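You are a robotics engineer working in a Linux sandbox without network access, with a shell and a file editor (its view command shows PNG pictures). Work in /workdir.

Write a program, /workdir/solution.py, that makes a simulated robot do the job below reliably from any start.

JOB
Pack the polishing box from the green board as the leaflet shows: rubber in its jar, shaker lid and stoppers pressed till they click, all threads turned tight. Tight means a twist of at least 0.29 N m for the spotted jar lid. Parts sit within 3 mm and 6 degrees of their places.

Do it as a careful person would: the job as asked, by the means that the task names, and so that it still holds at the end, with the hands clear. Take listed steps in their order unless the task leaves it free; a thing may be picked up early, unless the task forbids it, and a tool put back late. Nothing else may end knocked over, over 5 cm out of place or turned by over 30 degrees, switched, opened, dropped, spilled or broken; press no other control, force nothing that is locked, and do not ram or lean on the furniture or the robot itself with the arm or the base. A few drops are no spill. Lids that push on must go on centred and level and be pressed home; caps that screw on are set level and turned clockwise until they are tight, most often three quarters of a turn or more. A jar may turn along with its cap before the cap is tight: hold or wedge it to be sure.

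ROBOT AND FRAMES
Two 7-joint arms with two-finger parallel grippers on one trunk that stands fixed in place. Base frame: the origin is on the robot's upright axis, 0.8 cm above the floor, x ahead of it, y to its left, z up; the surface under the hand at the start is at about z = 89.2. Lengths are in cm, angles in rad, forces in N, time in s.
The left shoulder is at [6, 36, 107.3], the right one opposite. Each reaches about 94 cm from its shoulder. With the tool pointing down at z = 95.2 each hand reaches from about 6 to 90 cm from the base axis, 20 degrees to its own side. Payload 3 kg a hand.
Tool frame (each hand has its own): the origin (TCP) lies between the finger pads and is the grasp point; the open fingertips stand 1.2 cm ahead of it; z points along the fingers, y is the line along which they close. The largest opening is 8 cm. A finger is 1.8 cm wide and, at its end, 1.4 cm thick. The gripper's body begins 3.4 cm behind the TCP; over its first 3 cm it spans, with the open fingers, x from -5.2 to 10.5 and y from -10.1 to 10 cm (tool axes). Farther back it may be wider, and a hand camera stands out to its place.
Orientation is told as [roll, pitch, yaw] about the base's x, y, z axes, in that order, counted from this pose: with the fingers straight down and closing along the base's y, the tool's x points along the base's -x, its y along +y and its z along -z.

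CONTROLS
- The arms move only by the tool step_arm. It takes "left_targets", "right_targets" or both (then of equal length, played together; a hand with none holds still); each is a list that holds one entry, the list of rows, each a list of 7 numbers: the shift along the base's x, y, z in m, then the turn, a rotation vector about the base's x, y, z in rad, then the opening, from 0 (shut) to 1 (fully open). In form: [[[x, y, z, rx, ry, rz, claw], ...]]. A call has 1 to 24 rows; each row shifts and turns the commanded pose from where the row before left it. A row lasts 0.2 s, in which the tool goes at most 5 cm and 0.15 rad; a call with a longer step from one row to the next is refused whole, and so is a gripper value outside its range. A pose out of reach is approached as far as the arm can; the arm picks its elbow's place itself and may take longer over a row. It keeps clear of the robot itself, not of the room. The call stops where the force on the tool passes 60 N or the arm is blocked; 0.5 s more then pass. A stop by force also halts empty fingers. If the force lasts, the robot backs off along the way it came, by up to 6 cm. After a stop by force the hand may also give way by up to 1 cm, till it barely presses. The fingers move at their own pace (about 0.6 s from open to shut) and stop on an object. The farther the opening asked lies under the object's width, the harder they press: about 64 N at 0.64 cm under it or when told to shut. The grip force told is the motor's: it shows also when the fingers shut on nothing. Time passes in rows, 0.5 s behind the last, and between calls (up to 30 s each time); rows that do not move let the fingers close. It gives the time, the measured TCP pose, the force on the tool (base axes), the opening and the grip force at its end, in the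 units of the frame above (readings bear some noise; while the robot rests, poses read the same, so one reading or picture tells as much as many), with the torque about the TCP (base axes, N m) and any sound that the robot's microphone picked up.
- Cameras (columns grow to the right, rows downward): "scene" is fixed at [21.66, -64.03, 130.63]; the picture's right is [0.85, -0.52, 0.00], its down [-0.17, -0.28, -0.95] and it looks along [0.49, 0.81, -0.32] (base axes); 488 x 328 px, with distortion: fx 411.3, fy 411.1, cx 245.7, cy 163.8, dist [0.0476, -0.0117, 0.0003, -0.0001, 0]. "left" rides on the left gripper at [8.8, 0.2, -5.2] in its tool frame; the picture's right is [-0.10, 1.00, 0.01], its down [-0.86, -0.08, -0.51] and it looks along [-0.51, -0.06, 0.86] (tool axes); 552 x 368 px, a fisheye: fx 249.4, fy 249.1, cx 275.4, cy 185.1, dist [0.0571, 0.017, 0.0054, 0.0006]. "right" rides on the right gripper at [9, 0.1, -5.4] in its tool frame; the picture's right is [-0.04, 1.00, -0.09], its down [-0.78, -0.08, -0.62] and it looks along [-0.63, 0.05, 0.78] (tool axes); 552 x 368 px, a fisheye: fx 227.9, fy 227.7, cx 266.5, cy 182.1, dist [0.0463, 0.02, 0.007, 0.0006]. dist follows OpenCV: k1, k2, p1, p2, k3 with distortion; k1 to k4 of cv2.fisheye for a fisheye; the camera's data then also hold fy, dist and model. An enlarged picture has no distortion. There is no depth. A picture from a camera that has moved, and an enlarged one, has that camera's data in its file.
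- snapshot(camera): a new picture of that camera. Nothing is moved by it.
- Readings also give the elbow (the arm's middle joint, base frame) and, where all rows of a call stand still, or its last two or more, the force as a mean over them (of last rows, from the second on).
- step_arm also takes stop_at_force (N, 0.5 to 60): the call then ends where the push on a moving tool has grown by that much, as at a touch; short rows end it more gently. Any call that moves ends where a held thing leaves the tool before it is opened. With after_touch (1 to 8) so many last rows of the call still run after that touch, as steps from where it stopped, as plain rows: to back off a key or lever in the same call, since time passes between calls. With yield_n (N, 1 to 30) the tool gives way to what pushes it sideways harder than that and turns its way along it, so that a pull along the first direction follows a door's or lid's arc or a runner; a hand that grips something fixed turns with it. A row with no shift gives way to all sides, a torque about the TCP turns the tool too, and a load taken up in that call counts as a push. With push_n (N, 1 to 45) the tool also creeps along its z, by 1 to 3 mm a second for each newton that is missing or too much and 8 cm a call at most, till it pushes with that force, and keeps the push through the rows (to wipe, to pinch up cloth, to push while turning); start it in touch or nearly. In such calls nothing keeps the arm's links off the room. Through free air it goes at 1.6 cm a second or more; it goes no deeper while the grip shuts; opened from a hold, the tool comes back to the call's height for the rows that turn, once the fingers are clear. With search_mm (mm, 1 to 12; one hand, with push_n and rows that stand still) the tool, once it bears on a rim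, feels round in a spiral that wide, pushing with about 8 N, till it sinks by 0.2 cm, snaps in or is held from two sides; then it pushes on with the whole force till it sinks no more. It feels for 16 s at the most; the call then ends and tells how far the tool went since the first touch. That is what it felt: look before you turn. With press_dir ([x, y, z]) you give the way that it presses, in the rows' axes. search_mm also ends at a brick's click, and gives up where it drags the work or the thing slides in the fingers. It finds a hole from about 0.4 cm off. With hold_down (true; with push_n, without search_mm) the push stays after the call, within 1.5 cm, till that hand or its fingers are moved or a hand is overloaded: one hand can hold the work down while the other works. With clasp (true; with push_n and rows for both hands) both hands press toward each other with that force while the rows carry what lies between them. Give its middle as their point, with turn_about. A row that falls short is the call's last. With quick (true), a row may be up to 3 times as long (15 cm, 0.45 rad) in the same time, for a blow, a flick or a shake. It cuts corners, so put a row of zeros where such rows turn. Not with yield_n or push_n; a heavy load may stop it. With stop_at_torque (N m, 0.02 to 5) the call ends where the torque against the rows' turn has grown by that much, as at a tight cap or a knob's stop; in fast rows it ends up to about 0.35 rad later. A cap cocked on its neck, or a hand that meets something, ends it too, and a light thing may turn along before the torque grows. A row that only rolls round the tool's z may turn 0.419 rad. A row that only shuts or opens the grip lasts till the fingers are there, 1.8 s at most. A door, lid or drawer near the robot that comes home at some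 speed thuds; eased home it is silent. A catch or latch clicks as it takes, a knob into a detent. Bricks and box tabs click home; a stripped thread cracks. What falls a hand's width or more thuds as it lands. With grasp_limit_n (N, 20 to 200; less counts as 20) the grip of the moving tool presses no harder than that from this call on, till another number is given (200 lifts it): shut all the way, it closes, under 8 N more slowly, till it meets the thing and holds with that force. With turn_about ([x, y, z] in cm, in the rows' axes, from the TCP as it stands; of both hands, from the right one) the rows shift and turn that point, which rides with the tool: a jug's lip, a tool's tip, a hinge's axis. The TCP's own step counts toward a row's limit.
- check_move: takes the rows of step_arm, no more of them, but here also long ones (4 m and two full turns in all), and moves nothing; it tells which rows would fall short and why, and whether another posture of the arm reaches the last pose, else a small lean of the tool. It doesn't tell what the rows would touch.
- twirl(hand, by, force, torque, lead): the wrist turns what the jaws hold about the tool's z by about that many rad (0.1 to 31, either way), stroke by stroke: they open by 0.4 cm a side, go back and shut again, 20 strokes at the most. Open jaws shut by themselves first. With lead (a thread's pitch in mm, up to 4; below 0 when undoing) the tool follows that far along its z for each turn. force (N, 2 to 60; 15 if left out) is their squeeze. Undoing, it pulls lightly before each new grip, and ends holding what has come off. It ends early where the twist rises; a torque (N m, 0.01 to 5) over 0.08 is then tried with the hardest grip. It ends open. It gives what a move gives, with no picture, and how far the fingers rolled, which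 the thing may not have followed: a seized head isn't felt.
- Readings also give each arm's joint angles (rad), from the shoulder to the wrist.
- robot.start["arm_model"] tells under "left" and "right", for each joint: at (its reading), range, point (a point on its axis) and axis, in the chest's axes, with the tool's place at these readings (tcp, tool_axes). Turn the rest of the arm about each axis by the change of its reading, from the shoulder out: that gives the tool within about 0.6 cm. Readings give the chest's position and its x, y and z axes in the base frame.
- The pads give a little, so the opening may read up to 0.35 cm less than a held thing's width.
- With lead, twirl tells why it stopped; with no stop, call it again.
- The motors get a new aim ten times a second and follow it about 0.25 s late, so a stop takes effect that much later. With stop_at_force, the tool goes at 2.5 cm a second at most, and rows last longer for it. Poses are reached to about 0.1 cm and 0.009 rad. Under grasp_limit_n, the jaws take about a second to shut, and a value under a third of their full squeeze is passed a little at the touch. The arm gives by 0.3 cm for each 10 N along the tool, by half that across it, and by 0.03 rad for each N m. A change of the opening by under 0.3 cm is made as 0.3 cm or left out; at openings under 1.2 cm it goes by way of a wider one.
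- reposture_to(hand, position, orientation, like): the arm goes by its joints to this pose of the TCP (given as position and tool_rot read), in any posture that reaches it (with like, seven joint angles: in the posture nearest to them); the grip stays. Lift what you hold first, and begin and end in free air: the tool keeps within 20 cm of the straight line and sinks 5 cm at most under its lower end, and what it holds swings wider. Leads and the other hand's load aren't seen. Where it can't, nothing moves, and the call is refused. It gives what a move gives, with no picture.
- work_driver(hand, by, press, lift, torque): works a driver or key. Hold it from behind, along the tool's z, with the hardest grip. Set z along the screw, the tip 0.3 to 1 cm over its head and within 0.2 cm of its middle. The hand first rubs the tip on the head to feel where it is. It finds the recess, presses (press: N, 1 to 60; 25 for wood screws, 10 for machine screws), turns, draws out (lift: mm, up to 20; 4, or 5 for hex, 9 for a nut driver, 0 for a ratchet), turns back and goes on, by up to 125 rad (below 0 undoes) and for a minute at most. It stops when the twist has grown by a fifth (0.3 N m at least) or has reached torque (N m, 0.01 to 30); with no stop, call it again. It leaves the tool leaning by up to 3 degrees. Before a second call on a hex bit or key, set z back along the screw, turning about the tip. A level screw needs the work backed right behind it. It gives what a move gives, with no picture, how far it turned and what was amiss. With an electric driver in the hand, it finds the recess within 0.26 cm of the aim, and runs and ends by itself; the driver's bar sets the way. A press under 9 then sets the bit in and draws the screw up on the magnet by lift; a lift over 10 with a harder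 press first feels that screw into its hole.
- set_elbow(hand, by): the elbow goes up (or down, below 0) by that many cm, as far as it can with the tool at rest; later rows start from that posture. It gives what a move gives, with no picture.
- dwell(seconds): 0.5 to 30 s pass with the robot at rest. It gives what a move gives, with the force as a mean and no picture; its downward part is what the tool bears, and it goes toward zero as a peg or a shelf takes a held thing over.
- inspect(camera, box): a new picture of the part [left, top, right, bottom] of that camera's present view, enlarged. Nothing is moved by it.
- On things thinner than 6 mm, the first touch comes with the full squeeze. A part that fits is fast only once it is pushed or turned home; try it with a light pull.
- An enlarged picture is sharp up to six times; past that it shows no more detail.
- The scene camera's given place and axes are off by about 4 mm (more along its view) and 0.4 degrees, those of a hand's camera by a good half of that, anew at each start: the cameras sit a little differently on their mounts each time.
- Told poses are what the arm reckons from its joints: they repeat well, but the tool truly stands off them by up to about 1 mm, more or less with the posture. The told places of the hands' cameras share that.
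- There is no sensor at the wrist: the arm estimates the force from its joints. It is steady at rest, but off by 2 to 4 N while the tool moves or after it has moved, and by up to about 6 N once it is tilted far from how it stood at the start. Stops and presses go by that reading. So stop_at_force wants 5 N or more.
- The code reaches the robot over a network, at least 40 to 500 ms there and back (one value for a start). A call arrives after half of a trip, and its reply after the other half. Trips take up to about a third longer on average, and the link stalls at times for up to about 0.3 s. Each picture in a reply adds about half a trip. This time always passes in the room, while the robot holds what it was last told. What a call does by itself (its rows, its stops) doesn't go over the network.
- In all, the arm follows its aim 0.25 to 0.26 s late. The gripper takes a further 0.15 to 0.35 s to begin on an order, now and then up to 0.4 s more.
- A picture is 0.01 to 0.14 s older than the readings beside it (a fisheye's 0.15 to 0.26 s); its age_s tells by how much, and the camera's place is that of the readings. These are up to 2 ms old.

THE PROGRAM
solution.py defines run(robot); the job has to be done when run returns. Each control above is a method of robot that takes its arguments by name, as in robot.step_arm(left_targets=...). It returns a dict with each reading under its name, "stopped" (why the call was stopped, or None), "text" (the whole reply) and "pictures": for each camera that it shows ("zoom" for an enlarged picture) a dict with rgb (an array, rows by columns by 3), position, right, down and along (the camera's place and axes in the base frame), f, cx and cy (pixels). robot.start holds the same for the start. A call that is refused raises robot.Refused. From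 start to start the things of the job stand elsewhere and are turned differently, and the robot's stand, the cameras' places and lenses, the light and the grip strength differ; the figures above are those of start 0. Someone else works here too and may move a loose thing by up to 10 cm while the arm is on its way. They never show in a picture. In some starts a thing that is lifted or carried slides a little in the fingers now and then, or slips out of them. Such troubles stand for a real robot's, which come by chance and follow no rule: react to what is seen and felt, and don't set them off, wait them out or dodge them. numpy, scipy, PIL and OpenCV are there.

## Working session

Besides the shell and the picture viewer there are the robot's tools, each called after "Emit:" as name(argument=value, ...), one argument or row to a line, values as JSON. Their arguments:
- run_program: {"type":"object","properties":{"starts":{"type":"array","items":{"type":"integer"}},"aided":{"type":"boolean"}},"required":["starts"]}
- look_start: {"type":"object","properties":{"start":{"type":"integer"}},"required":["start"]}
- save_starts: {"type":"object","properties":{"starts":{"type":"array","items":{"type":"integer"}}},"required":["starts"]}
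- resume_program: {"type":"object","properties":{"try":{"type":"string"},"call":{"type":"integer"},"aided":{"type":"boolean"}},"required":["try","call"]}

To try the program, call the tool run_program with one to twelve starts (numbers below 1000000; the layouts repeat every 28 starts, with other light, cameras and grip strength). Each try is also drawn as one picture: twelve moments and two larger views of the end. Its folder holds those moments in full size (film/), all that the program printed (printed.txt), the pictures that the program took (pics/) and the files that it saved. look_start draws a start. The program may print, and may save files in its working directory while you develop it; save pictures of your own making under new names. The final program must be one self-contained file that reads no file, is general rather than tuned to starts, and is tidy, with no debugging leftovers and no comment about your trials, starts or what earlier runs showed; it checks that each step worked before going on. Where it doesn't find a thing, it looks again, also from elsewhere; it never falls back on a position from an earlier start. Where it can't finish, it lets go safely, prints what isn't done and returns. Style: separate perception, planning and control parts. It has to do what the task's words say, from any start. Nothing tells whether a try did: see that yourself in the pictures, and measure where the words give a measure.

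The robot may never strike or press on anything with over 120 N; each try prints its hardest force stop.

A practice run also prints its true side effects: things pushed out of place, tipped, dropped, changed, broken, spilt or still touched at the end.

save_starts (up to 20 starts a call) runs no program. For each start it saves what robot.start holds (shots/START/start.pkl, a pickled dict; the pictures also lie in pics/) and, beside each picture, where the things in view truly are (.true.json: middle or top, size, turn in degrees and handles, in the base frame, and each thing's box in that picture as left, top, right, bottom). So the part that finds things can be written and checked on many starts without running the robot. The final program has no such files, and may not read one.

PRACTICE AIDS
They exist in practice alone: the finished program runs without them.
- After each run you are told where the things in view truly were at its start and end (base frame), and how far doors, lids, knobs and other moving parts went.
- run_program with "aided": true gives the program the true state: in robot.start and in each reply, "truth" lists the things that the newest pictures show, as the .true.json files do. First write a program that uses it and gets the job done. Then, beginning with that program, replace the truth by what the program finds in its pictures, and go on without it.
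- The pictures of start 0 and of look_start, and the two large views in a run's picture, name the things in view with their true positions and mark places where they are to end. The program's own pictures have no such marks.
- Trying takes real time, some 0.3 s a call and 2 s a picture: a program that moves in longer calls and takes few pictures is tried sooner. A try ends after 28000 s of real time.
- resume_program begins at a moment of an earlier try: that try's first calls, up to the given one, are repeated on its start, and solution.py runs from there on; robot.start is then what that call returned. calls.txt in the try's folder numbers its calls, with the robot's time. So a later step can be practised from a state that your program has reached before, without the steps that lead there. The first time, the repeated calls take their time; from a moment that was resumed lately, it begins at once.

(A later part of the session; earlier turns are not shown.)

```bash
cd /workdir && wc -l src/* && cat src/58_plan.py
```

```text
    17 src/00_head.py
   101 src/10_geometry.py
   181 src/20_shapes.py
    46 src/24_hand.py
   212 src/25_kit.py
    82 src/28_scene.py
   132 src/30_view.py
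   136 src/35_box.py
   294 src/40_parts.py
    35 src/45_clutter.py
   103 src/50_arm.py
    70 src/55_relief.py
   302 src/58_plan.py
    75 src/60_route.py
   217 src/70_hand.py
   108 src/72_lookout.py
   183 src/74_handler.py
    99 src/76_finish.py
    87 src/78_job.py
  2480 total


GAP, LEAST_ROOM = 0.3, 0.12
RESTING, MISHAP, CLEARING, AWKWARD, BLOCKED = 1.0, 1.5, 2.5, 3.5, 20.0


@dataclass
class Seat:
    """Where a part is to be put down.

    It goes straight down by depth to get there, and may be let go as much as short above it.
    """
    pose: Pose
    depth: float = 0.0
    short: float = 0.0
    step: Step = None


@dataclass
class Reach:
    """A hand at a part: the tool's pose and opening, and whether loose parts are in its way."""
    hand: str
    tool: Pose
    opening: float
    hindered: bool


@dataclass
class Move:
    """One carry: a hand takes the part with this grasp and puts it in the seat; with no grasp, it drags it there.

    reaches holds its pick and its place, then those of the carry that is to follow, if any.
    """
    part: Part
    grasp: Grasp
    seat: Seat
    reaches: list
    cost: float


@dataclass
class Options:
    """One hand's reaches for each grasp (rows) and each symmetric twin of a part's pose (columns)."""
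    hand: str
    p: np.ndarray
    R: np.ndarray
    opening: np.ndarray
    cost: np.ndarray
    hindered: np.ndarray

    @property
    def usable(self):
        return self.cost.min(1) < BLOCKED

    def best(self, row):
        at = row, self.cost[row].argmin()
        return Reach(self.hand, Pose(self.p[at], self.R[at]), self.opening[at], self.hindered[at])


def retreat_of(tool):
    """The way up, per cm of height, that keeps the same distance from both pads."""
    way = Z - tool.R[2, 1] * tool.R[:, 1]
    return way / way[2]


def fingertip(axes):
    """The point of the shut fingertips, in the tool's frame, that first touches level ground."""
    return np.clip(-20 * axes[2], -1, 1) * [0.75, 1.1, TIP]


def squared(shape, held, grasp):
    """A part's pose in the tool's frame once the closing jaws have centred and turned it."""
    planned = grasp.tool.inverse()
    axes = shape.aligned(held.R, planned.R)
    held = Pose(held.p, axes).turned(shortest_turn(axes @ planned.R[1], Y), PAD_MIDDLE * Z + (held.p[1] - planned.p[1]) * Y)
    return held.shifted((planned.p[1] - held.p[1]) * Y)


def cheapest_first(moves):
    return sorted(moves, key=lambda move: move.cost)


class Planner:
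    """Works out how to carry one part through the scene as it is now."""

    def __init__(self, scene, arms, part, grasps=None):
        self.scene, self.arms, self.part, self.grasps = scene, arms, part, grasps or part.kind.grasps
        self.relief = Relief(scene, part)
        self.cleared = Relief(scene, part, *(other for other in scene.parts if not other.packed))

    def rate(self, arm, p, R, opening, lift=0.5, gap=1.0):
        """The cost of going down to each tool pose from lift above it, and whether loose parts have to go first.

        Past BLOCKED, the cost tells how far the pose is from being possible.
        """
        low, high = arm.postures(p, R), arm.postures(p + lift * Z, R)
        strain = np.maximum(low.cost, high.cost) + 0.8 * angle_between(R[:, :, 2], -Z) ** 2
        for mishap in self.part.mishaps:
            strain += MISHAP * (norm(p - mishap.p) < 2) * (np.sum(R * mishap.R, (1, 2)) > 2.8)
        costs, doubtful = [], np.isfinite(strain)
        for relief, extra in ((self.relief, 0), (self.cleared, CLEARING)):
            room = np.where(doubtful, gap, np.where(low.spare < 0.1, low.spare - 3, -np.inf))
            for batch in np.array_split(np.flatnonzero(doubtful), doubtful.sum() // 200 + 1):
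                room[batch] = np.minimum(room[batch], relief.room(arm, p[batch], R[batch], opening[batch]))
            costs.append(np.where(room > LEAST_ROOM, strain + extra + 0.2 / room.clip(LEAST_ROOM) - 0.2, BLOCKED + 1 - room))
            doubtful &= room <= LEAST_ROOM
        return np.minimum(*costs), costs[1] < costs[0]

    def options(self, hand, seat, wanted=True):
        """The ways to hold the part in the seat with each of the wanted grasps."""
        twins = seat.pose.R @ self.part.kind.shape.symmetries
        offsets, axes = stack([grasp.tool for grasp in self.grasps])
        p, R = seat.pose.p + np.einsum("sij,gj->gsi", twins, offsets), twins @ axes[:, None]
        opening = np.outer([min(grasp.width + 2 * GAP, WIDEST) for grasp in self.grasps], np.ones(len(twins)))
        these = np.reshape(wanted, (-1, 1)) & (R[..., 2, 2] < -0.3) & (abs(R[..., 2, 1]) < 0.6)
        cost, hindered, rise = np.full(these.shape, np.inf), np.zeros_like(these), np.zeros(these.shape)
        if seat.short:
            rise[these] = (self.relief.finger_sinkage(p[these], R[these], opening[these], 0.25)[0] + 0.17).clip(0, seat.short)
            p[..., 2] += rise
        lift = np.maximum(seat.depth - rise[these], 0)[:, None] + 0.5
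        cost[these], hindered[these] = self.rate(self.arms[hand], p[these], R[these], opening[these], lift)
        return Options(hand, p, R, opening, cost + rise, hindered)

    def nudge(self, picks):
        """Adjusts the best of the picks to a cramped place: the jaws may close a little askew and off centre."""
        rows, columns = np.unravel_index(picks.cost.argsort(None)[:120], picks.cost.shape)
        widths = np.array([self.grasps[row].width for row in rows])
        limits = np.c_[np.minimum(0.17, 0.4 / widths), np.minimum(0.25, 0.7 / widths), np.minimum(2, (WIDEST - widths) / 2 - 0.15),
                       np.tile([0.07, 0.2, GAP - LEAST_ROOM], (len(rows), 1))]
        standing = isinstance(self.part.kind.shape, Lathe) and abs(self.part.pose.axis[2]) > 0.9
        axes = picks.R[rows, columns]
        middles = picks.p[rows, columns] + PAD_MIDDLE * axes[:, :, 2]
        changes, random = np.zeros(limits.shape), np.random.default_rng(0)
        for count, spread in zip(np.geomspace(120, 8, 10).astype(int), np.geomspace(0.9, 0.1, 10)):
            k = np.resize(picks.cost[rows, columns].argsort()[:count], 480)
            tried = (changes[k] + spread * random.standard_normal((480, 6)) * (random.random((480, 6)) < 0.6)).clip(-1, 1)
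            roll, twist, aside, pitch, ahead, closer = (tried * limits[k]).T
            R = (Rotation.from_rotvec(twist[:, None] * Z).as_matrix() @ axes[k]
                 @ Rotation.from_rotvec(np.c_[roll, pitch, 0 * roll]).as_matrix())
            p = middles[k] - PAD_MIDDLE * R[:, :, 2] + aside[:, None] * R[:, :, 1] + ahead[:, None] * np.cross(R[:, :, 1], Z)
            gap = GAP - abs(closer)
            opening = widths[k] + 2 * (gap + abs(aside)) + 0.6 * abs(roll) + (0 if standing else 1.5 * abs(twist))
            cost, hindered = self.rate(self.arms[picks.hand], p, R, opening, gap=gap)
            pinched = np.where(hindered, *(relief.pinches(p, R, opening, widths[k]) for relief in (self.cleared, self.relief)))
            cost += np.where(cost < BLOCKED, 0.3, 0.01) * np.sum(tried[:, :5] ** 2, 1)
            cost += BLOCKED * ((opening > WIDEST) | (pinched & (cost < BLOCKED)))
            for i in cost.argsort():
                at = rows[k[i]], columns[k[i]]
                if cost[i] < picks.cost[at]:
                    picks.p[at], picks.R[at], picks.opening[at] = p[i], R[i], opening[i]
                    picks.cost[at], picks.hindered[at], changes[k[i]] = cost[i], hindered[i], tried[i]

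    @cached_property
    def picks(self):
        picks = [self.options(hand, self.seat_at(self.part.pose)) for hand in self.arms]
        if min(pick.cost.min() for pick in picks) > CLEARING:
            for pick in picks:
                if pick.cost.min() < BLOCKED + 6:
                    self.nudge(pick)
        return picks

    def seat_at(self, pose):
        """The seat of the part when it rests at this pose."""
        shape = self.part.kind.shape
        if isinstance(shape, Lathe) and abs(pose.axis[2]) < 0.999:
            across = unit(np.cross(Z, pose.axis))
            pose = Pose(pose.p, np.c_[np.cross(across, pose.axis), across, pose.axis])
        foot = pose.p[2] - shape.lift(pose.R) - self.scene.board.p[2]
        return Seat(pose, max([0] + [hole.rim - foot for hole in HOLES if self.scene.covers(hole, pose.p)]))

    def carries(self, picks, seat, places=None):
        """The cheapest moves from the picks to the seat, for several grasps of each hand."""
        moves = []
        for pick in picks:
            if pick.usable.any():
                place = places[pick.hand] if places else self.options(pick.hand, seat, pick.usable)
                costs = pick.cost.min(1) + place.cost.min(1) + [grasp.cost for grasp in self.grasps]
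                moves += [Move(self.part, self.grasps[row], seat, [pick.best(row), place.best(row)], costs[row])
                          for row in costs.argsort()[:12] if costs[row] < BLOCKED]
        return cheapest_first(moves)

    def resting_poses(self, reserved=np.zeros((0, 3))):
        """Poses in which the part can rest on roomy spots of the board or next to it, clear of the reserved points."""
        shape, spots, rooms = self.part.kind.shape, [], []
        for height, places in ((0, grid(steps(-25, 25, 1), steps(-9, 9, 1))), (TABLE, grid(steps(-24, 35, 1), steps(-19, 6, 1)))):
            bare = (self.relief.heights <= max(height, -0.1)).astype(np.uint8)
            rooms.append(cv2.distanceTransform(bare, cv2.DIST_L2, 5).reshape(-1)[self.relief.cells(*places.T)] * Relief.CELL)
            spots.append(self.scene.board.apply(np.c_[places, np.full(len(places), height)]))
        spots, rooms = np.vstack(spots), np.concatenate(rooms)
        stretch = np.min([norm(spots - arm.shoulder) for arm in self.arms.values()], 0)
        for rest in self.part.kind.safe_rests:
            low = reserved[reserved[:, 2] < self.scene.board.p[2] + 2 * shape.lift(rest) + 2]
            room = np.minimum(rooms, KDTree(low[:, :2]).query(spots[:, :2])[0] - 3)
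            appeal = np.where(room > 2, room.clip(0, 7) - 0.5 * (stretch - 76).clip(0) - 0.04 * norm(spots - self.part.pose.p), -np.inf)
            upright = isinstance(shape, Lathe) and abs(rest[2, 2]) > 0.99
            for _ in range(5):
                spot = spots[appeal.argmax()]
                for heading in [0] if upright else np.arange(12 if isinstance(shape, Lathe) else 6) * np.pi / 6:
                    pose = Pose(spot + shape.lift(rest) * Z, turn(heading * Z) @ rest)
                    skin = pose.apply(shape.skin[::7])
                    if appeal.max() > -5 and self.relief.depth(skin, 1.0).max() < 0.05 and np.ptp(self.scene.ground(skin)) < 0.05:
                        yield pose
                appeal[norm(spots - spot) < 11] = -np.inf

    def tipped(self, pose):
        """The seat from which a stopper, let go with its cork still raised, falls into this lying pose."""
        axes = turn(0.39 * np.cross(Z, pose.axis)) @ pose.R
        shape = self.part.kind.shape
        return self.seat_at(Pose(pose.p + (shape.lift(axes) - shape.lift(pose.R)) * Z, axes))

    def moves(self, seat):
        """Moves to the seat or, where that is awkward, to a resting place on the way; best first."""
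        places = {hand: self.options(hand, seat) for hand in self.arms}
        moves = self.carries(self.picks, seat, places)
        if moves and moves[0].cost < AWKWARD + seat.short:
            return moves
        detour = RESTING * (1 + 1.5 * self.part.carries)
        for pose in self.resting_poses():
            stop = self.seat_at(pose)
            upturned = self.part.kind is STOPPER and self.part.pose.axis[2] < -0.5 and abs(pose.axis[2]) < 0.1
            firsts = self.carries(self.picks, self.tipped(pose) if upturned else stop)[:3]
            if firsts and firsts[0].cost < min([move.cost for move in moves], default=np.inf):
                picks = [self.options(hand, stop, places[hand].usable) for hand in self.arms]
                for second in self.carries(picks, seat, places)[:1]:
                    moves += [replace(first, reaches=first.reaches + second.reaches, cost=first.cost + second.cost + detour)
                              for first in firsts]
        return cheapest_first(moves)

    def drags(self):
        """Moves that slide the part under the shut fingertips to where it is easier to take, best first."""
        pose, moves = self.part.pose, []
        skin, touches = pose.apply(self.part.kind.shape.skin[::7]), {hand: self.touches(hand) for hand in self.arms}
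        for heading, length in grid(np.arange(24) * np.pi / 12, (2, 4, 6)):
            way = steps(0, length, 0.5)[:, None] * level(heading)
            swept, seat = skin + way[1:, None], self.seat_at(pose.shifted(way[-1]))
            if self.relief.depth(swept, 0).max() > 0.2 or np.ptp(self.scene.ground(swept)) > 0.05:
                continue
            pick = min(self.options(hand, seat).cost.min() for hand in self.arms)
            for hand, (p, R) in touches.items():
                costs, hindered = np.max([self.rate(self.arms[hand], p + shift, R, np.zeros(len(R))) for shift in way[::2]], 0)
                for i in costs.argsort()[:3]:
                    reaches = [Reach(hand, Pose(p[i] + shift, R[i]), 0.0, hindered[i]) for shift in way[[0, -1]]]
                    moves.append(Move(self.part, None, seat, reaches, costs[i] + pick + 0.05 * length))
        return cheapest_first(move for move in moves if move.cost < BLOCKED)

    def touches(self, hand):
        """The hand's best tool places and axes for bearing on the part's top; on a wide top, on the near side."""
        arm, pose, shape = self.arms[hand], self.part.pose, self.part.kind.shape
        outward = heading_of(pose.p - arm.shoulder)
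        top = np.r_[pose.p[:2], pose.apply(shape.skin)[:, 2].max()]
        if isinstance(shape, Lathe) and pose.axis[2] > 0.9:
            top -= max(shape.radius - 0.7 * shape.height, 0) * level(outward)
        R = np.array([tool_axes(lean * level(outward - np.pi / 2 + aside), spin) for lean, aside, spin in
                      grid(steps(0, 0.9, 0.06), steps(-0.9, 0.9, 0.13), np.arange(48) * np.pi / 24)])
        p = top - [axes @ fingertip(axes) for axes in R]
        best = self.rate(arm, p, R, np.zeros(len(R)))[0].argsort()[:150]
        return p[best], R[best]

    def removals(self, reserved):
        """Moves that set the part down clear of the reserved points, best first."""
        moves = (move for pose in self.resting_poses(reserved) for move in self.carries(self.picks, self.seat_at(pose))[:4])
        return cheapest_first(move for move in moves if not any(reach.hindered for reach in move.reaches))

    def unloading(self, hand):
        """The best seat, and the tool's pose there, to put the part down with the only grasp; or None."""
        places = [(self.options(hand, self.seat_at(pose)), self.seat_at(pose)) for pose in self.resting_poses()]
        for place, seat in sorted(places, key=lambda pair: pair[0].cost.min()):
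            if place.usable[0] and not place.best(0).hindered:
                return seat, place.best(0).tool
        return None

    def space(self, reaches):
        """Points of hand and arm at these reaches."""
        return np.vstack([np.vstack([reach.tool.apply(cloud_of(HAND_BOXES + finger_boxes(reach.opening), 0.8)),
                                     self.arms[reach.hand].cloud(*stack([reach.tool]))[0]]) for reach in reaches])

    def blockers(self, reaches):
        """The loose parts that come near the hand or arm at these reaches, the worst first."""
        space, overlaps = self.space(reaches), {}
        for other in self.scene.others(self.part):
            skin = other.pose.apply(other.kind.shape.skin[::10])
            gaps = KDTree(space[space[:, 2] < skin[:, 2].max() + 0.4, :2]).query(skin[:, :2])[0]
            if not other.packed and gaps.min() < 1.4:
                overlaps[other] = np.exp(-2 * gaps).mean()
        return sorted(overlaps, key=overlaps.get, reverse=True)

    def plan(self, seat):
        """Moves that bring the part nearer to its seat, best first: carries, then drags."""
        yield from itertools.islice(self.unhindered(self.moves(seat)), 30)
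        yield from itertools.islice(self.unhindered(self.drags()), 20)

    def unhindered(self, moves):
        """The moves or, where loose parts hinder one, moves that take those away."""
        tried = []
        for move in moves:
            hindered = [reach for reach in move.reaches if reach.hindered]
            if not hindered:
                yield move
            elif len(tried) < 6:
                for blocker in self.blockers(hindered):
                    tried.append(blocker)
                    yield from Planner(self.scene, self.arms, blocker).removals(self.space(move.reaches))[:8]
```

```bash
cd /workdir && cat src/74_handler.py src/78_job.py
```

```text
class Shifted(Setback):
    """The part lies otherwise than was planned for; the scene already tells how."""


class Handling:
    """One move of one part, as a hand carries it out."""

    def __init__(self, body, scene, move):
        self.body, self.scene, self.move, self.part = body, scene, move, move.part
        self.hand = body.choose(move.reaches[0].hand)
        self.relief = Relief(scene, self.part)
        self.bumped = False

    def is_possible(self):
        """Whether the fingers' ways in and out are free, and the arm itself agrees that it gets to the pick and the place."""
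        hand, (pick, place) = self.hand, (reach.tool for reach in self.move.reaches[:2])
        for reach in self.move.reaches[:2]:
            way = [reach.tool.shifted(height * retreat_of(reach.tool)) for height in (0.6, 1.2, 2.0, 3.0)]
            if self.relief.room(hand.model, *stack(way), reach.opening).min() < LEAST_ROOM:
                return False
        up, across, down = self.body.way(hand, pick)
        lift, over, lower = route(hand.model, self.relief, pick, place, self.laden(pick.inverse() * self.part.pose))
        return hand.reaches(up + across, down[-2:] + lift[-1:], over, lower)

    def laden(self, held):
        return np.vstack([self.hand.cloud, held.apply(self.part.kind.shape.skin[::15])])

    def approach(self, opening):
        """Hovers over the part, having checked on the way how it lies; gives the tool's pose at the part."""
        hand, part, reach = self.hand, self.part, self.move.reaches[0]
        planned, back = part.pose, retreat_of(reach.tool)
        height = planned.apply(part.kind.shape.skin)[:, 2].max() + 2.4 - reach.tool.p[2]
        hand.opening = opening
        up, across, down = self.body.way(hand, reach.tool.shifted(height * back))
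        views = []
        for poses, radius in ((up + across, 12), (down, 7)):
            hand.go(poses, rest=2)
            views.append(hand.picture(planned.p, radius))
            score, pose = Finder(self.scene, part, views, True).refine(planned)
            if min(score, 1.5 * Finder(self.scene, part, views[-1:], True).match(pose)) < FAINT or not pose.is_near(planned, 1.5, np.pi):
                raise Setback(f"the {part.kind.name} is not where it was")
        part.pose = Pose(pose.p, part.kind.shape.aligned(pose.R, planned.R))
        tool = part.pose * planned.inverse() * reach.tool
        way = stack([tool.shifted(rise * back) for rise in steps(0, height, 1)])
        if not part.pose.is_near(planned, 0.8, 0.3) or self.relief.room(hand.model, *way, opening).min() < 0:
            raise Shifted(f"the {part.kind.name} has shifted")
        hand.settle(tool.shifted(height * back), 0.08)
        return tool


class Drag(Handling):
    """Slides the part along, with the shut fingertips on its top."""

    def run(self):
        hand, (start, end) = self.hand, (reach.tool for reach in self.move.reaches)
        gap = norm(self.approach(0.0).p - hand.pose.p)
        self.bumped = hand.feel(-(gap + 0.6) * Z, gap) > 0.15
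        if self.bumped:
            hand.follow([hand.aim.shifted(end.p - start.p)], 0.4, push_n=np.clip(hand.force[2] + 8, 5, 14), press_dir=[0, 0, -1])
        hand.follow([hand.aim.shifted(Z)], 0.5)
        self.body.rise(hand)


class Carry(Handling):
    """Takes the part, brings it to its seat and lets go; held is its pose in the tool's frame."""

    held = None

    def run(self):
        self.take()
        self.body.heard_click()
        self.part.carries += 1
        try:
            self.bring(self.move.seat, self.move.reaches[1].tool)
        except Setback:
            self.part.mishaps += (self.move.reaches[1].tool,)
            if self.holds():
                self.set_aside()
            raise

    def holds(self):
        return self.hand.opening == 0 and -0.6 < self.hand.width - self.move.grasp.width < 0.35

    def take(self):
        hand, part, reach = self.hand, self.part, self.move.reaches[0]
        tool = self.approach(widest_opening(self.relief, reach.tool, reach.opening, 2.4))
        shift = tool.p - hand.pose.p
        if hand.feel(shift, 1.1, norm(shift)) < 0.3:
            self.held = squared(part.kind.shape, hand.pose.inverse() * part.pose, self.move.grasp)
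            hand.grip(part.kind.squeeze)
        if not self.holds():
            part.mishaps += (tool,)
            self.release()
            raise Setback(f"the {part.kind.name} was missed")

    def regard(self, target, radius):
        """Measures how the part lies between the pads, in a picture that also shows the target."""
        if not self.holds():
            raise Setback(f"the {self.part.kind.name} slipped out")
        view = self.hand.picture(target, radius)
        self.held = Finder(self.scene, self.part, [view], True).in_hand(self.held, self.bumped)
        return view

    def haul(self, poses, stride=2.5):
        try:
            self.hand.go(poses, stride, 2)
        finally:
            self.part.pose = self.hand.pose * self.held

    def tool_for(self, pose, like):
        """The tool pose, turned about as like is, that puts the held part at this pose."""
        return Pose(pose.p, self.part.kind.shape.aligned(pose.R, like.R @ self.held.R)) * self.held.inverse()

    def bring(self, seat, place):
        """Lifts the part, carries it over the seat, lowers it in and lets go."""
        hand, above = self.hand, (seat.depth + 0.9) * Z
        self.haul(route(hand.model, self.relief, hand.aim, place, self.laden(self.held))[0], 1.0)
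        _, across, down = route(hand.model, self.relief, hand.aim, self.tool_for(seat.pose, place).shifted(above + 1.5 * Z), self.laden(self.held))
        self.haul(across + down)
        for _ in range(4):
            place = self.aim(seat, above)
            if self.lower(seat, place):
                self.part.pose = Pose(seat.pose.p, place.R @ self.held.R) if seat.step is None else seat.pose
                return self.release()
            self.bumped = True
            self.haul([hand.aim.shifted((place.p[2] - hand.pose.p[2] + 0.5) * Z + above)], 0.5)
        raise Setback(f"the {self.part.kind.name} did not go into its place")

    def aim(self, seat, above):
        """Brings the part to hover over the seat, as one picture shows both; gives the tool's pose at the seat."""
        hand = self.hand
        for _ in range(4):
            view = self.regard(self.part.pose.p - 0.4 * self.part.kind.shape.height * Z, 8)
            place = self.tool_for(sighted_place(self.scene, seat, view), hand.pose)
            if not place.is_near(hand.pose, np.inf, 0.35):
                raise Setback(f"the {self.part.kind.name} has turned in the fingers")
            steady = place.shifted(above).is_near(hand.pose, 0.2, 0.04)
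            hand.settle(place.shifted(above))
            self.part.pose = hand.pose * self.held
            if steady:
                break
        return place

    def lower(self, seat, place):
        """Lowers the part by feel, searching round where it catches; tells whether it came to bear at the right depth."""
        hand = self.hand
        if self.part.kind.soft and seat.step:
            stop = self.relief.finger_sinkage(*stack([place]), hand.width + 2 * GAP, 0.25)[0, 0] + 0.15
            return hand.feel((place.p[2] + np.clip(stop, 0, seat.short) - hand.pose.p[2]) * Z, 0.9) < 1
        left, highest = hand.pose.p[2] - place.p[2], seat.short + (min((seat.depth - seat.short) / 2, 0.6) or 0.6)
        leeway = 0.5 if seat.step and seat.step.host else 1.5
        if hand.feel(-(left + leeway + 0.3) * Z, left - seat.depth, left - seat.short, left + 0.4) < 0.15:
            return False
        for _ in range(2 if seat.depth else 0):
            caught = hand.pose.p[2]
            if caught - place.p[2] > highest:
                self.bumped = True
                hand.push(12, search_mm=3)
            if caught - hand.pose.p[2] < 0.2:
                break
        off = hand.pose.p - place.p
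        return hand.clicked or (-leeway < off[2] < highest and norm(off[:2]) < leeway)

    def release(self):
        hand = self.hand
        if hand.opening == 0:
            hand.open(widest_opening(self.relief, hand.pose, min(hand.width + 2 * GAP, WIDEST), 1.4))
        hand.follow([hand.aim.shifted(2 * retreat_of(hand.aim))], 0.7)
        self.body.rise(hand)

    def set_aside(self):
        """Puts the held part down wherever that can be done, or else back where it was."""
        hand = self.hand
        planner = Planner(self.scene, {hand.name: hand.model}, self.part, [Grasp(self.held.inverse(), hand.width, 0)])
        pick = self.move.reaches[0].tool
        try:
            self.bring(*planner.unloading(hand.name) or (Seat(pick * self.held, short=1.0), pick))
        finally:
            if self.holds():
                hand.feel(-CRUISE * Z)
                self.release()


class Packer:
    """Works through the leaflet, looking again and retrying after each setback."""

    def __init__(self, robot):
        self.scene = Scene()
        self.body = Body(robot, self.scene)
        self.lookout = Lookout(self.body, self.scene)
        self.done = []

    def pending(self, group):
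        return [step for step in group if step not in self.done]

    def work(self):
        for group in STEPS:
            for _ in range(10 * len(group)):
                if self.pending(group):
                    self.advance(self.pending(group))
            if self.pending(group):
                raise Setback("too many setbacks")

    def next_handling(self, pairs):
        """The best move that brings the part of one of these pairs nearer to the place of its step."""
        for step, part in sorted(pairs, key=lambda pair: -round(pair[1].pose.axis[2])):
            seat = Seat(self.scene.box * step.place, step.depth, step.short, step)
            for move in Planner(self.scene, self.body.arms, part).plan(seat):
                handling = (Carry if move.grasp else Drag)(self.body, self.scene, move)
                if handling.is_possible():
                    return handling
        raise Setback(f"no way was found to fetch the {pairs[0][1].kind.name}")

    def advance(self, pending):
        """Finishes a step whose part is in its place, or else moves a part."""
        pairs = [(step, part) for step in pending for part in self.scene.parts if part.kind is step.kind and not part.packed]
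        for step, part in pairs:
            if self.scene.is_seated(step, part.pose):
                return self.attempt(part, lambda: self.finish(step, part))
        handling = self.next_handling(pairs)
        self.attempt(handling.part, lambda: self.carry_out(handling))

    def attempt(self, part, action):
        try:
            action()
        except Shifted as setback:
            print(f"Planning anew: {setback}.")
        except Setback as setback:
            print(f"Looking again: {setback}.")
            self.lookout.follow_box()
            self.lookout.locate(part)

    def carry_out(self, handling):
        handling.run()
        if handling.bumped:
            self.lookout.follow_box()
        if handling.move.seat.step:
            self.lookout.confirm(handling.part, handling.move.seat.depth)
        else:
            handling.part.pose = handling.move.seat.pose
            self.lookout.locate(handling.part)

    def finish(self, step, part):
        """Closes the part if it is a lid or a stopper, and ticks off its step."""
        part.pose = self.scene.box * step.place
        if step.finish:
            getattr(Closer(self.body, self.scene, part), step.finish)()
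        part.packed = True
        self.done.append(step)
        if step.finish == "screw":
            self.lookout.follow_box()

    def withdraw(self):
        for hand in self.body.hands.values():
            with suppress(Setback):
                self.body.park(hand)


def run(robot):
    packer = Packer(robot)
    try:
        packer.lookout.survey(robot.start["pictures"])
        packer.work()
    except Setback as setback:
        print(f"Stopped: {setback}.")
    packer.withdraw()
    left = [step.name for step in packer.pending(sum(STEPS, []))]
    print("Not done: " + ", ".join(left) if left else "The box is packed.")
```

```bash
cd /workdir && cat src/00_head.py src/10_geometry.py src/24_hand.py src/50_arm.py src/55_relief.py src/60_route.py
```

```text
"""Packs the polishing box in the order that its leaflet shows.

The file has five parts: geometry, the shapes of the kit, perception, planning and control.
Lengths are in cm, angles in rad, forces in N.
"""
import itertools
import re
from contextlib import suppress
from dataclasses import dataclass, replace
from functools import cache, cached_property

import cv2
import numpy as np
from scipy import ndimage, optimize
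from scipy.spatial import KDTree
from scipy.spatial.transform import Rotation


# ======================================================================================
# Geometry
# ======================================================================================

X, Y, Z = np.eye(3)


def norm(v):
    return np.sqrt(np.einsum("...i,...i", v, v))


def unit(v):
    v = np.asarray(v, float)
    return v / np.maximum(norm(v), 1e-9)[..., None]


def turn(rotvec):
    return cv2.Rodrigues(np.asarray(rotvec, float))[0]


def rotvec_of(matrix):
    return Rotation.from_matrix(matrix).as_rotvec()


def wrap(angle):
    return (angle + np.pi) % (2 * np.pi) - np.pi


def heading_of(v):
    return np.arctan2(v[..., 1], v[..., 0])


def level(angle):
    """The horizontal unit vector with this heading."""
    return np.stack([np.cos(angle), np.sin(angle), np.zeros_like(angle, float)], -1)


def angle_between(a, b):
    return np.arccos(np.clip(np.sum(unit(a) * unit(b), -1), -1, 1))


def shortest_turn(a, b):
    """The smallest rotation that takes direction a to direction b."""
    axis = np.cross(a, b)
    if norm(axis) < 1e-8:
        axis = np.cross(a, X if abs(a[0]) < 0.9 else Y)
    return turn(unit(axis) * angle_between(a, b))


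def steps(low, high, spacing):
    """Evenly spread values from low to high, at most spacing apart."""
    return np.linspace(low, high, int(np.ceil(abs(high - low) / spacing - 1e-9)) + 1)


def grid(*axes):
    return np.stack(np.meshgrid(*axes, indexing="ij"), -1).reshape(-1, len(axes)).astype(float)


def disc(radius):
    """A round kernel with this radius in cells."""
    span = np.arange(-int(radius + 0.4), int(radius + 0.4) + 1)
    return (np.hypot(*np.meshgrid(span, span)) <= radius + 0.4).astype(np.uint8)


class Pose:
    """A rigid frame: its origin p and its axes, the columns of R."""

    def __init__(self, p=(0, 0, 0), R=None):
        self.p = np.array(p, float)
        self.R = np.eye(3) if R is None else np.array(R, float)

    def __mul__(self, other):
        return Pose(self.p + self.R @ other.p, self.R @ other.R)

    @property
    def axis(self):
        return self.R[:, 2]

    def inverse(self):
        return Pose(-self.R.T @ self.p, self.R.T)

    def apply(self, points):
        return np.asarray(points) @ self.R.T + self.p

    def local(self, points):
        return (np.asarray(points) - self.p) @ self.R

    def shifted(self, shift):
        return Pose(self.p + shift, self.R)

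    def turned(self, matrix, about=None):
        about = self.p if about is None else about
        return Pose(about + matrix @ (self.p - about), matrix @ self.R)

    def is_near(self, other, distance, angle):
        return norm(other.p - self.p) <= distance and norm(rotvec_of(other.R @ self.R.T)) <= angle

    def toward(self, other, share):
        return Pose(self.p + share * (other.p - self.p), turn(share * rotvec_of(other.R @ self.R.T)) @ self.R)


# The hand, as boxes in the tool's frame, and the forearm, as balls: how far each lies behind
# the wrist and toward the robot's middle, and its radius.

HANDS = ("left", "right")
DOWN = np.diag([-1.0, 1.0, -1.0])
TIP = 1.2
WIDEST = 8.0
TOUCH = 6.0
PAD_MIDDLE, PAD_HALF = 0.35, (0.9, 1.0, 0.85)
PALM = ((-2.1, -10.3, -6.0), (2.1, 10.3, -3.4))
HAND_BOXES = [
    PALM,
    ((-2.7, -10.3, -8.0), (2.7, 10.3, -6.0)),
    ((-3.2, -10.4, -11.5), (3.2, 10.4, -8.0)),
    ((-3.6, -9.0, -15.0), (3.6, 9.0, -11.5)),
    ((-4.4, -3.5, -24.0), (4.4, 3.5, -10.5)),
    ((-5.3, -2.5, -8.2), (-2.7, 2.5, -4.3)),
    ((2.7, -0.8, -9.8), (7.5, 0.8, -6.5)),
    ((7.3, -1.7, -8.3), (11.0, 1.7, -4.7)),
]
FOREARM = [(0, 0, 5), (0, 4, 5), (0, 8, 5), (5, 8, 4.2), (10, 7, 3.8), (15, 4.5, 4.3), (20, 1, 5.5), (27, 0, 5.5)]


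def finger_boxes(opening):
    """Pad, slant and root of both fingers."""
    boxes = []
    for half, inner, outer, back, front in ((0.9, 0, 1.4, -0.5, TIP), (1.0, 0.8, 2.1, -1.4, -0.5),
                                            (1.05, 1.2, 2.65, -3.4, -1.4)):
        for side in (-1, 1):
            near, far = sorted((side * (opening / 2 + inner), side * (opening / 2 + outer)))
            boxes.append(((-half, near, back), (half, far, front)))
    return boxes


def cloud_of(boxes, spacing):
    """Points on the faces of the boxes."""
    clouds = []
    for low, high in boxes:
        points = grid(*[steps(a, b, spacing) for a, b in zip(low, high)])
        clouds.append(points[(np.isclose(points, low) | np.isclose(points, high)).any(1)])
    return np.vstack(clouds)


FINGER_CLOUD = np.vstack([cloud_of([box], 0.3 if box[1][2] > 0 else 0.55) for box in finger_boxes(0)[1::2]])
BODY_CLOUD = np.vstack([cloud_of([box], 0.8 if box[1][2] > -7 else 1.5) for box in HAND_BOXES])

# ======================================================================================
# Planning
# ======================================================================================

def tool_axes(lean, spin):
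    """The tool's axes: pointing down, spun about the vertical, then leant by a rotation vector."""
    return turn(lean) @ turn(spin * Z) @ DOWN


def lean_and_spin(R):
    lean = shortest_turn(-Z, R[:, 2])
    return rotvec_of(lean), heading_of(-(lean.T @ R)[:, 0])


@dataclass
class Postures:
    """Where an arm's joints lie for a batch of tool poses, and how awkward each pose is."""
    wrist: np.ndarray
    forearm: np.ndarray
    hinge: np.ndarray
    spare: np.ndarray
    cost: np.ndarray


class ArmModel:
    """One arm, taken to keep its elbow up."""

    def __init__(self, model, chest):
        points, axes = np.array(model["point"]), np.array(model["axis"])
        self.shoulder = chest + points[0]
        self.side = np.sign(self.shoulder[1])
        self.upper, self.fore = norm(points[3] - points[0]), norm(points[4] - points[3])
        self.crank = np.arcsin(norm(np.cross(unit(points[4] - points[3]), axes[4])))
        hand = np.array(model["tcp"]) - points[4]
        self.length, self.offset = abs(hand @ axes[6]), norm(np.cross(hand, axes[6]))
        self.bend_range = model["range"][5]
        self.roll_range = np.sort(self.side * np.array(model["range"][6]))

    def postures(self, p, R):
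        """Solves the arm for tool places p (n by 3) and axes R (n by 3 by 3)."""
        z = R[:, :, 2]
        flange = p - self.length * z - self.shoulder
        hinge = level(heading_of(flange) + np.pi / 2)
        for _ in range(8):
            wrist = flange - self.offset * unit(np.cross(z, hinge))
            stretch, out = norm(wrist), level(heading_of(wrist))
            cosine = (stretch ** 2 + self.fore ** 2 - self.upper ** 2) / (2 * stretch * self.fore)
            slope = (np.arcsin(wrist[:, 2] / stretch) - np.arccos(np.clip(cosine, -1, 1)))[:, None]
            forearm = np.cos(slope - self.crank) * out + np.sin(slope - self.crank) * Z
            normal, bent = np.cross(Z, out), np.cross(forearm, z)
            upright = np.sum(bent * normal, -1)
            hinge = unit(hinge + unit(bent * np.where(upright < -0.7 * norm(bent), -1, 1)[:, None] + 0.05 * normal))
        twist = angle_between(hinge, normal)
        bend = angle_between(forearm, z) * np.sign(np.sum(bent * hinge, -1))
        roll = np.arctan2(-np.sum(np.cross(hinge, R[:, :, 1]) * z, -1), np.sum(hinge * R[:, :, 1], -1))
        roll_left = np.ptp(self.roll_range) / 2 - abs(wrap(roll - self.roll_range.mean()))
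        spare = self.upper + self.fore - stretch
        cost = (1.2 * np.exp(-np.maximum(spare, 0) / 1.2) + 2 * np.exp(-np.maximum(roll_left, 0) / 0.3)
                + 0.3 * twist ** 2 * (1 + 3 * np.exp(-(bend / 0.6) ** 2)) + 0.6 * np.exp(-2 * bend))
        fits = (spare > -0.1) & (stretch > 28) & (roll_left > 0.1) & (twist < 2.2) & (bend > self.bend_range[0] + 0.1)
        return Postures(self.shoulder + wrist, forearm, hinge, spare, np.where(fits, cost, np.inf))

    def sag(self, tool, elbow):
        """How far the elbow lies below the highest place that it could take at this tool pose."""
        along = unit(self.postures(*stack([tool])).wrist[0] - self.shoulder)
        out = elbow - self.shoulder - (elbow - self.shoulder) @ along * along
        return norm(out) * norm(along[:2]) - out[2]

    def drawn_in(self, p, R, spare):
        """The tool places, each moved toward the shoulder till so much reach is left."""
        for _ in range(3):
            postures = self.postures(p, R)
            p = p - np.maximum(spare - postures.spare, 0)[:, None] * level(heading_of(postures.wrist - self.shoulder))
        return p

    def cloud(self, p, R):
        """Points on the underside of wrist and forearm, for each tool pose."""
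        postures = self.postures(p, R)
        flange = p - self.length * R[:, :, 2]
        balls = [(flange - 3 * R[:, :, 2], 4.6), ((flange + postures.wrist) / 2, 4.8)]
        balls += [(postures.wrist - back * postures.forearm - inward * self.side * postures.hinge, radius)
                  for back, inward, radius in FOREARM]
        around = np.vstack([level(np.arange(12) * np.pi / 6), unit(level(np.arange(9) * np.pi / 4.5) - 0.8 * Z), -Z])
        return np.concatenate([centre[:, None] + radius * around for centre, radius in balls], 1)

    def attitude(self, tool):
        """The tool's lean and spin, the spin counted so that it lies within the wrist's range."""
        lean, spin = lean_and_spin(tool.R)
        middle = heading_of(tool.p - self.length * tool.axis - self.shoulder) + self.roll_range.mean()
        return lean, middle + wrap(spin - middle)

    def sweep(self, start, end):
        """Poses from start to end that turn the wrist the way that it can go."""
        (lean0, spin0), (lean1, spin1) = self.attitude(start), self.attitude(end)
        count = max(norm(end.p - start.p) / 2.5, abs(spin1 - spin0) / 0.2, norm(lean1 - lean0) / 0.12, 1)
        return [Pose(start.p + t * (end.p - start.p), tool_axes(lean0 + t * (lean1 - lean0), spin0 + t * (spin1 - spin0)))
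                for t in steps(0, 1, 1 / count)]


def stack(poses):
    return np.array([pose.p for pose in poses]), np.array([pose.R for pose in poses])



class Relief:
    """A map of the heights of all that is on the table, but for the parts left out."""

    CELL, HALF = 0.125, np.array([72.0, 44.0])
    SURVEYED, UNSEEN = 50.0, 14.0

    def __init__(self, scene, *left_out, floor=TABLE):
        self.frame = scene.board
        self.size = (2 * self.HALF / self.CELL).astype(int)
        self.heights = np.full(self.size, TABLE, np.float32)
        self.add(scene.clutter)
        self.heights = cv2.morphologyEx(self.heights, cv2.MORPH_CLOSE, np.ones((13, 13)))
        self.heights[abs(np.arange(self.size[0]) * self.CELL - self.HALF[0]) > self.SURVEYED] = self.UNSEEN
        for area in TERRACES:
            rim = (self.frame.local(scene.frame(area).apply(area.edge(0, 0.1)[0]))[:, :2] + self.HALF) / self.CELL
            cv2.fillPoly(self.heights, [(rim - 0.5 * np.sign(rim - rim.mean(0)))[:, ::-1].astype(np.int32)], area.height)
        for shape, pose in scene.solids(*left_out):
            self.add(pose.apply(shape.skin))
        self.heights, self.widened = self.heights.clip(floor), {}

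    def cells(self, x, y):
        rows, columns = (((v + np.float32(half)) / np.float32(self.CELL)).astype(np.int32).clip(0, size - 1)
                         for v, half, size in zip((x, y), self.HALF, self.size))
        return rows * self.size[1] + columns

    def add(self, points):
        x, y, z = self.frame.local(points).T
        np.maximum.at(self.heights.reshape(-1), self.cells(x, y), z.astype(np.float32))

    def around(self, cells, margin):
        """The greatest height within the margin of each cell."""
        if margin not in self.widened:
            self.widened[margin] = cv2.dilate(self.heights, disc(margin / self.CELL)).reshape(-1)
        return self.widened[margin][cells]

    def depth(self, points, margin):
        """How far each point lies below the highest thing within the margin."""
        x, y, z = np.moveaxis(self.frame.local(points), -1, 0)
        return self.around(self.cells(x, y), margin) - z

    def sinkage(self, p, R, cloud, *margins):
        """For each margin and pose, the depth of the cloud's deepest point."""
        axes, places = (self.frame.R.T @ R).astype(np.float32), self.frame.local(p).astype(np.float32)
        x, y, z = (axes[:, k] @ cloud.T.astype(np.float32) + places[:, k, None] for k in range(3))
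        cells = self.cells(x, y)
        return np.array([(self.around(cells, margin) - z).max(1) for margin in margins])

    def finger_sinkage(self, p, R, opening, *margins):
        half = R[:, :, 1] * np.reshape(opening, (-1, 1)) / 2
        return np.maximum(*(self.sinkage(p + side * half, R, FINGER_CLOUD * [1, side, 1], *margins) for side in (-1, 1)))

    def pinches(self, p, R, opening, width):
        """Whether the fingers touch something as they close from this opening to this width."""
        return np.any([self.finger_sinkage(p, R, width + share * (opening - width), 0)[0] > 0 for share in (0, 0.35, 0.7)], 0)

    def room(self, arm, p, R, opening):
        """About how much room, up to 1 cm, the hand has at each pose; below 0 it would touch something.

        The body and the arm have to keep farther off than the fingers for the same figure.
        """
        margins = np.array([0.125, 0.25, 0.5, 1.0])
        room = np.minimum(margins[:, None], -1.5 * self.finger_sinkage(p, R, opening, *margins)).max(0)
        near = room > -1.2
        body = np.minimum(margins[:, None], -0.6 * self.sinkage(p[near], R[near], BODY_CLOUD, 0.5, 0.75, 1.0, 2.0)).max(0)
        cloud = arm.cloud(p[near], R[near])
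        links = np.max([np.minimum(0.3 * margin ** 1.7, -0.4 * self.depth(cloud, margin).max(1)) for margin in (1.0, 2.0)], 0)
        room[near] = np.min([room[near], body, links], 0)
        return room


def route(arm, relief, start, end, cloud):
    """Tool poses that lead from start up, then over everything in the way, then down to end."""
    straight, R = stack(arm.sweep(start, end))
    spare = min(1.0, *arm.postures(straight, R).spare[[0, -1]].clip(0))
    p = arm.drawn_in(straight, R, spare)
    for spread in (3, 1, 1):
        depth = np.maximum(relief.sinkage(p, R, cloud, 2.0)[0], relief.depth(arm.cloud(p, R), 2.0).max(1))
        heights = ndimage.maximum_filter1d(p[:, 2] + np.maximum(depth + 1.3, 0), spread)
        heights = np.minimum(np.maximum.accumulate(heights), np.maximum.accumulate(heights[::-1])[::-1])
        p = arm.drawn_in(np.c_[straight[:, :2], heights], R, spare)
    return (climb(arm, start, p[0, 2] - start.p[2]), [Pose(*pair) for pair in zip(p, R)][1:],
            climb(arm, end, p[-1, 2] - end.p[2])[-2::-1] + [end])


def climb(arm, start, rise):
    """Tool poses that lead straight up, but for giving way to the arm's reach."""
    p = start.p + steps(0, rise, 2.0)[1:, None] * Z
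    spare = arm.postures(*stack([start])).spare.clip(0, 0.5)
    return [Pose(place, start.R) for place in arm.drawn_in(p, np.tile(start.R, (len(p), 1, 1)), spare)]


def widest_opening(relief, tool, least, more):
    """The opening, up to more above the least, that leaves the most room on both sides of the fingers."""
    openings = steps(least, min(least + more, WIDEST), 0.1)
    margins = np.array([0.125, 0.25, 0.5, 1.0])
    free = relief.finger_sinkage(*stack([tool] * len(openings)), openings, *margins) < -0.05
    return openings[np.minimum((free * margins[:, None]).max(0) * 1.5, (openings - least) / 2 + LEAST_ROOM).argmax()]


GAZE = unit([-0.38, 0, 0.92])
ATTITUDES = np.array([tool_axes(lean * level(heading), spin)
                      for lean, heading in [(0, 0.0), *grid((0.25, 0.5, 0.75), np.arange(12) * np.pi / 6)]
                      for spin in np.arange(18) * np.pi / 9])


def viewpoints(arm, mount, relief, target, distance, sight, like, insist):
    """Tool poses from which the hand's camera looks at the target about along sight, best first.

    insist tells how much it counts that the tool's axes stay like the given ones.
    """
    p = target - ATTITUDES @ (distance * GAZE + mount.p)
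    postures = arm.postures(p, ATTITUDES)
    cost = postures.cost + 5 * angle_between(ATTITUDES @ GAZE, sight) + insist * angle_between(ATTITUDES[:, :, 0], like[:, 0])
    best = np.array([i for i in cost.argsort() if np.isfinite(cost[i]) and postures.spare[i] > 1][:120], int)
    return [Pose(p[i], ATTITUDES[i]) for i in best[relief.room(arm, p[best], ATTITUDES[best], 0.0) > 0.9]]


STROKE = 0.25


def presses(scene, arms, part):
    """Hands, each with a tool pose at which its shut fingertips bear on the middle of the part's top; best first."""
    top, grasps = part.kind.shape.height / 2 * Z, []
    for pitch in np.radians(np.arange(-30, 31, 10)):
        axes = turn(pitch * Y) @ DOWN
        grasps.append(Grasp(Pose(top - axes @ fingertip(axes), axes), 0.0, 4 * abs(pitch)))
    planner = Planner(scene, arms, part, grasps)
    plans = [(options.cost[row].min() + grasp.cost, options.hand, [options.best(row).tool])
             for options in (planner.options(hand, Seat(part.pose, 2.0)) for hand in arms) for row, grasp in enumerate(grasps)]
    return [plan[1:] for plan in sorted(plans, key=lambda plan: plan[0]) if plan[0] < BLOCKED]


def strokes(scene, arms, part, opening):
    """Hands, each with the tool poses of the longest clockwise turn that it can give the lid; best first."""
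    relief, place, plans = Relief(scene, part), part.pose.p + 0.95 * Z, []
    for hand, arm in arms.items():
        spins = heading_of(place - arm.shoulder) + arm.roll_range.mean() + steps(2.5, -2.5, STROKE)
        poses = [Pose(place, tool_axes(0 * Z, spin)) for spin in spins]
        postures = arm.postures(*stack([pose.shifted(2 * Z) for pose in poses]))
        runs, count = ndimage.label(np.isfinite(postures.cost) & (relief.room(arm, *stack(poses), opening) > LEAST_ROOM))
        for run in range(1, count + 1):
            plans.append((postures.cost.min() - 0.1 * np.sum(runs == run), hand, list(itertools.compress(poses, runs == run))))
    return [plan[1:] for plan in sorted(plans, key=lambda plan: plan[0]) if len(plan[2]) > 2]
```

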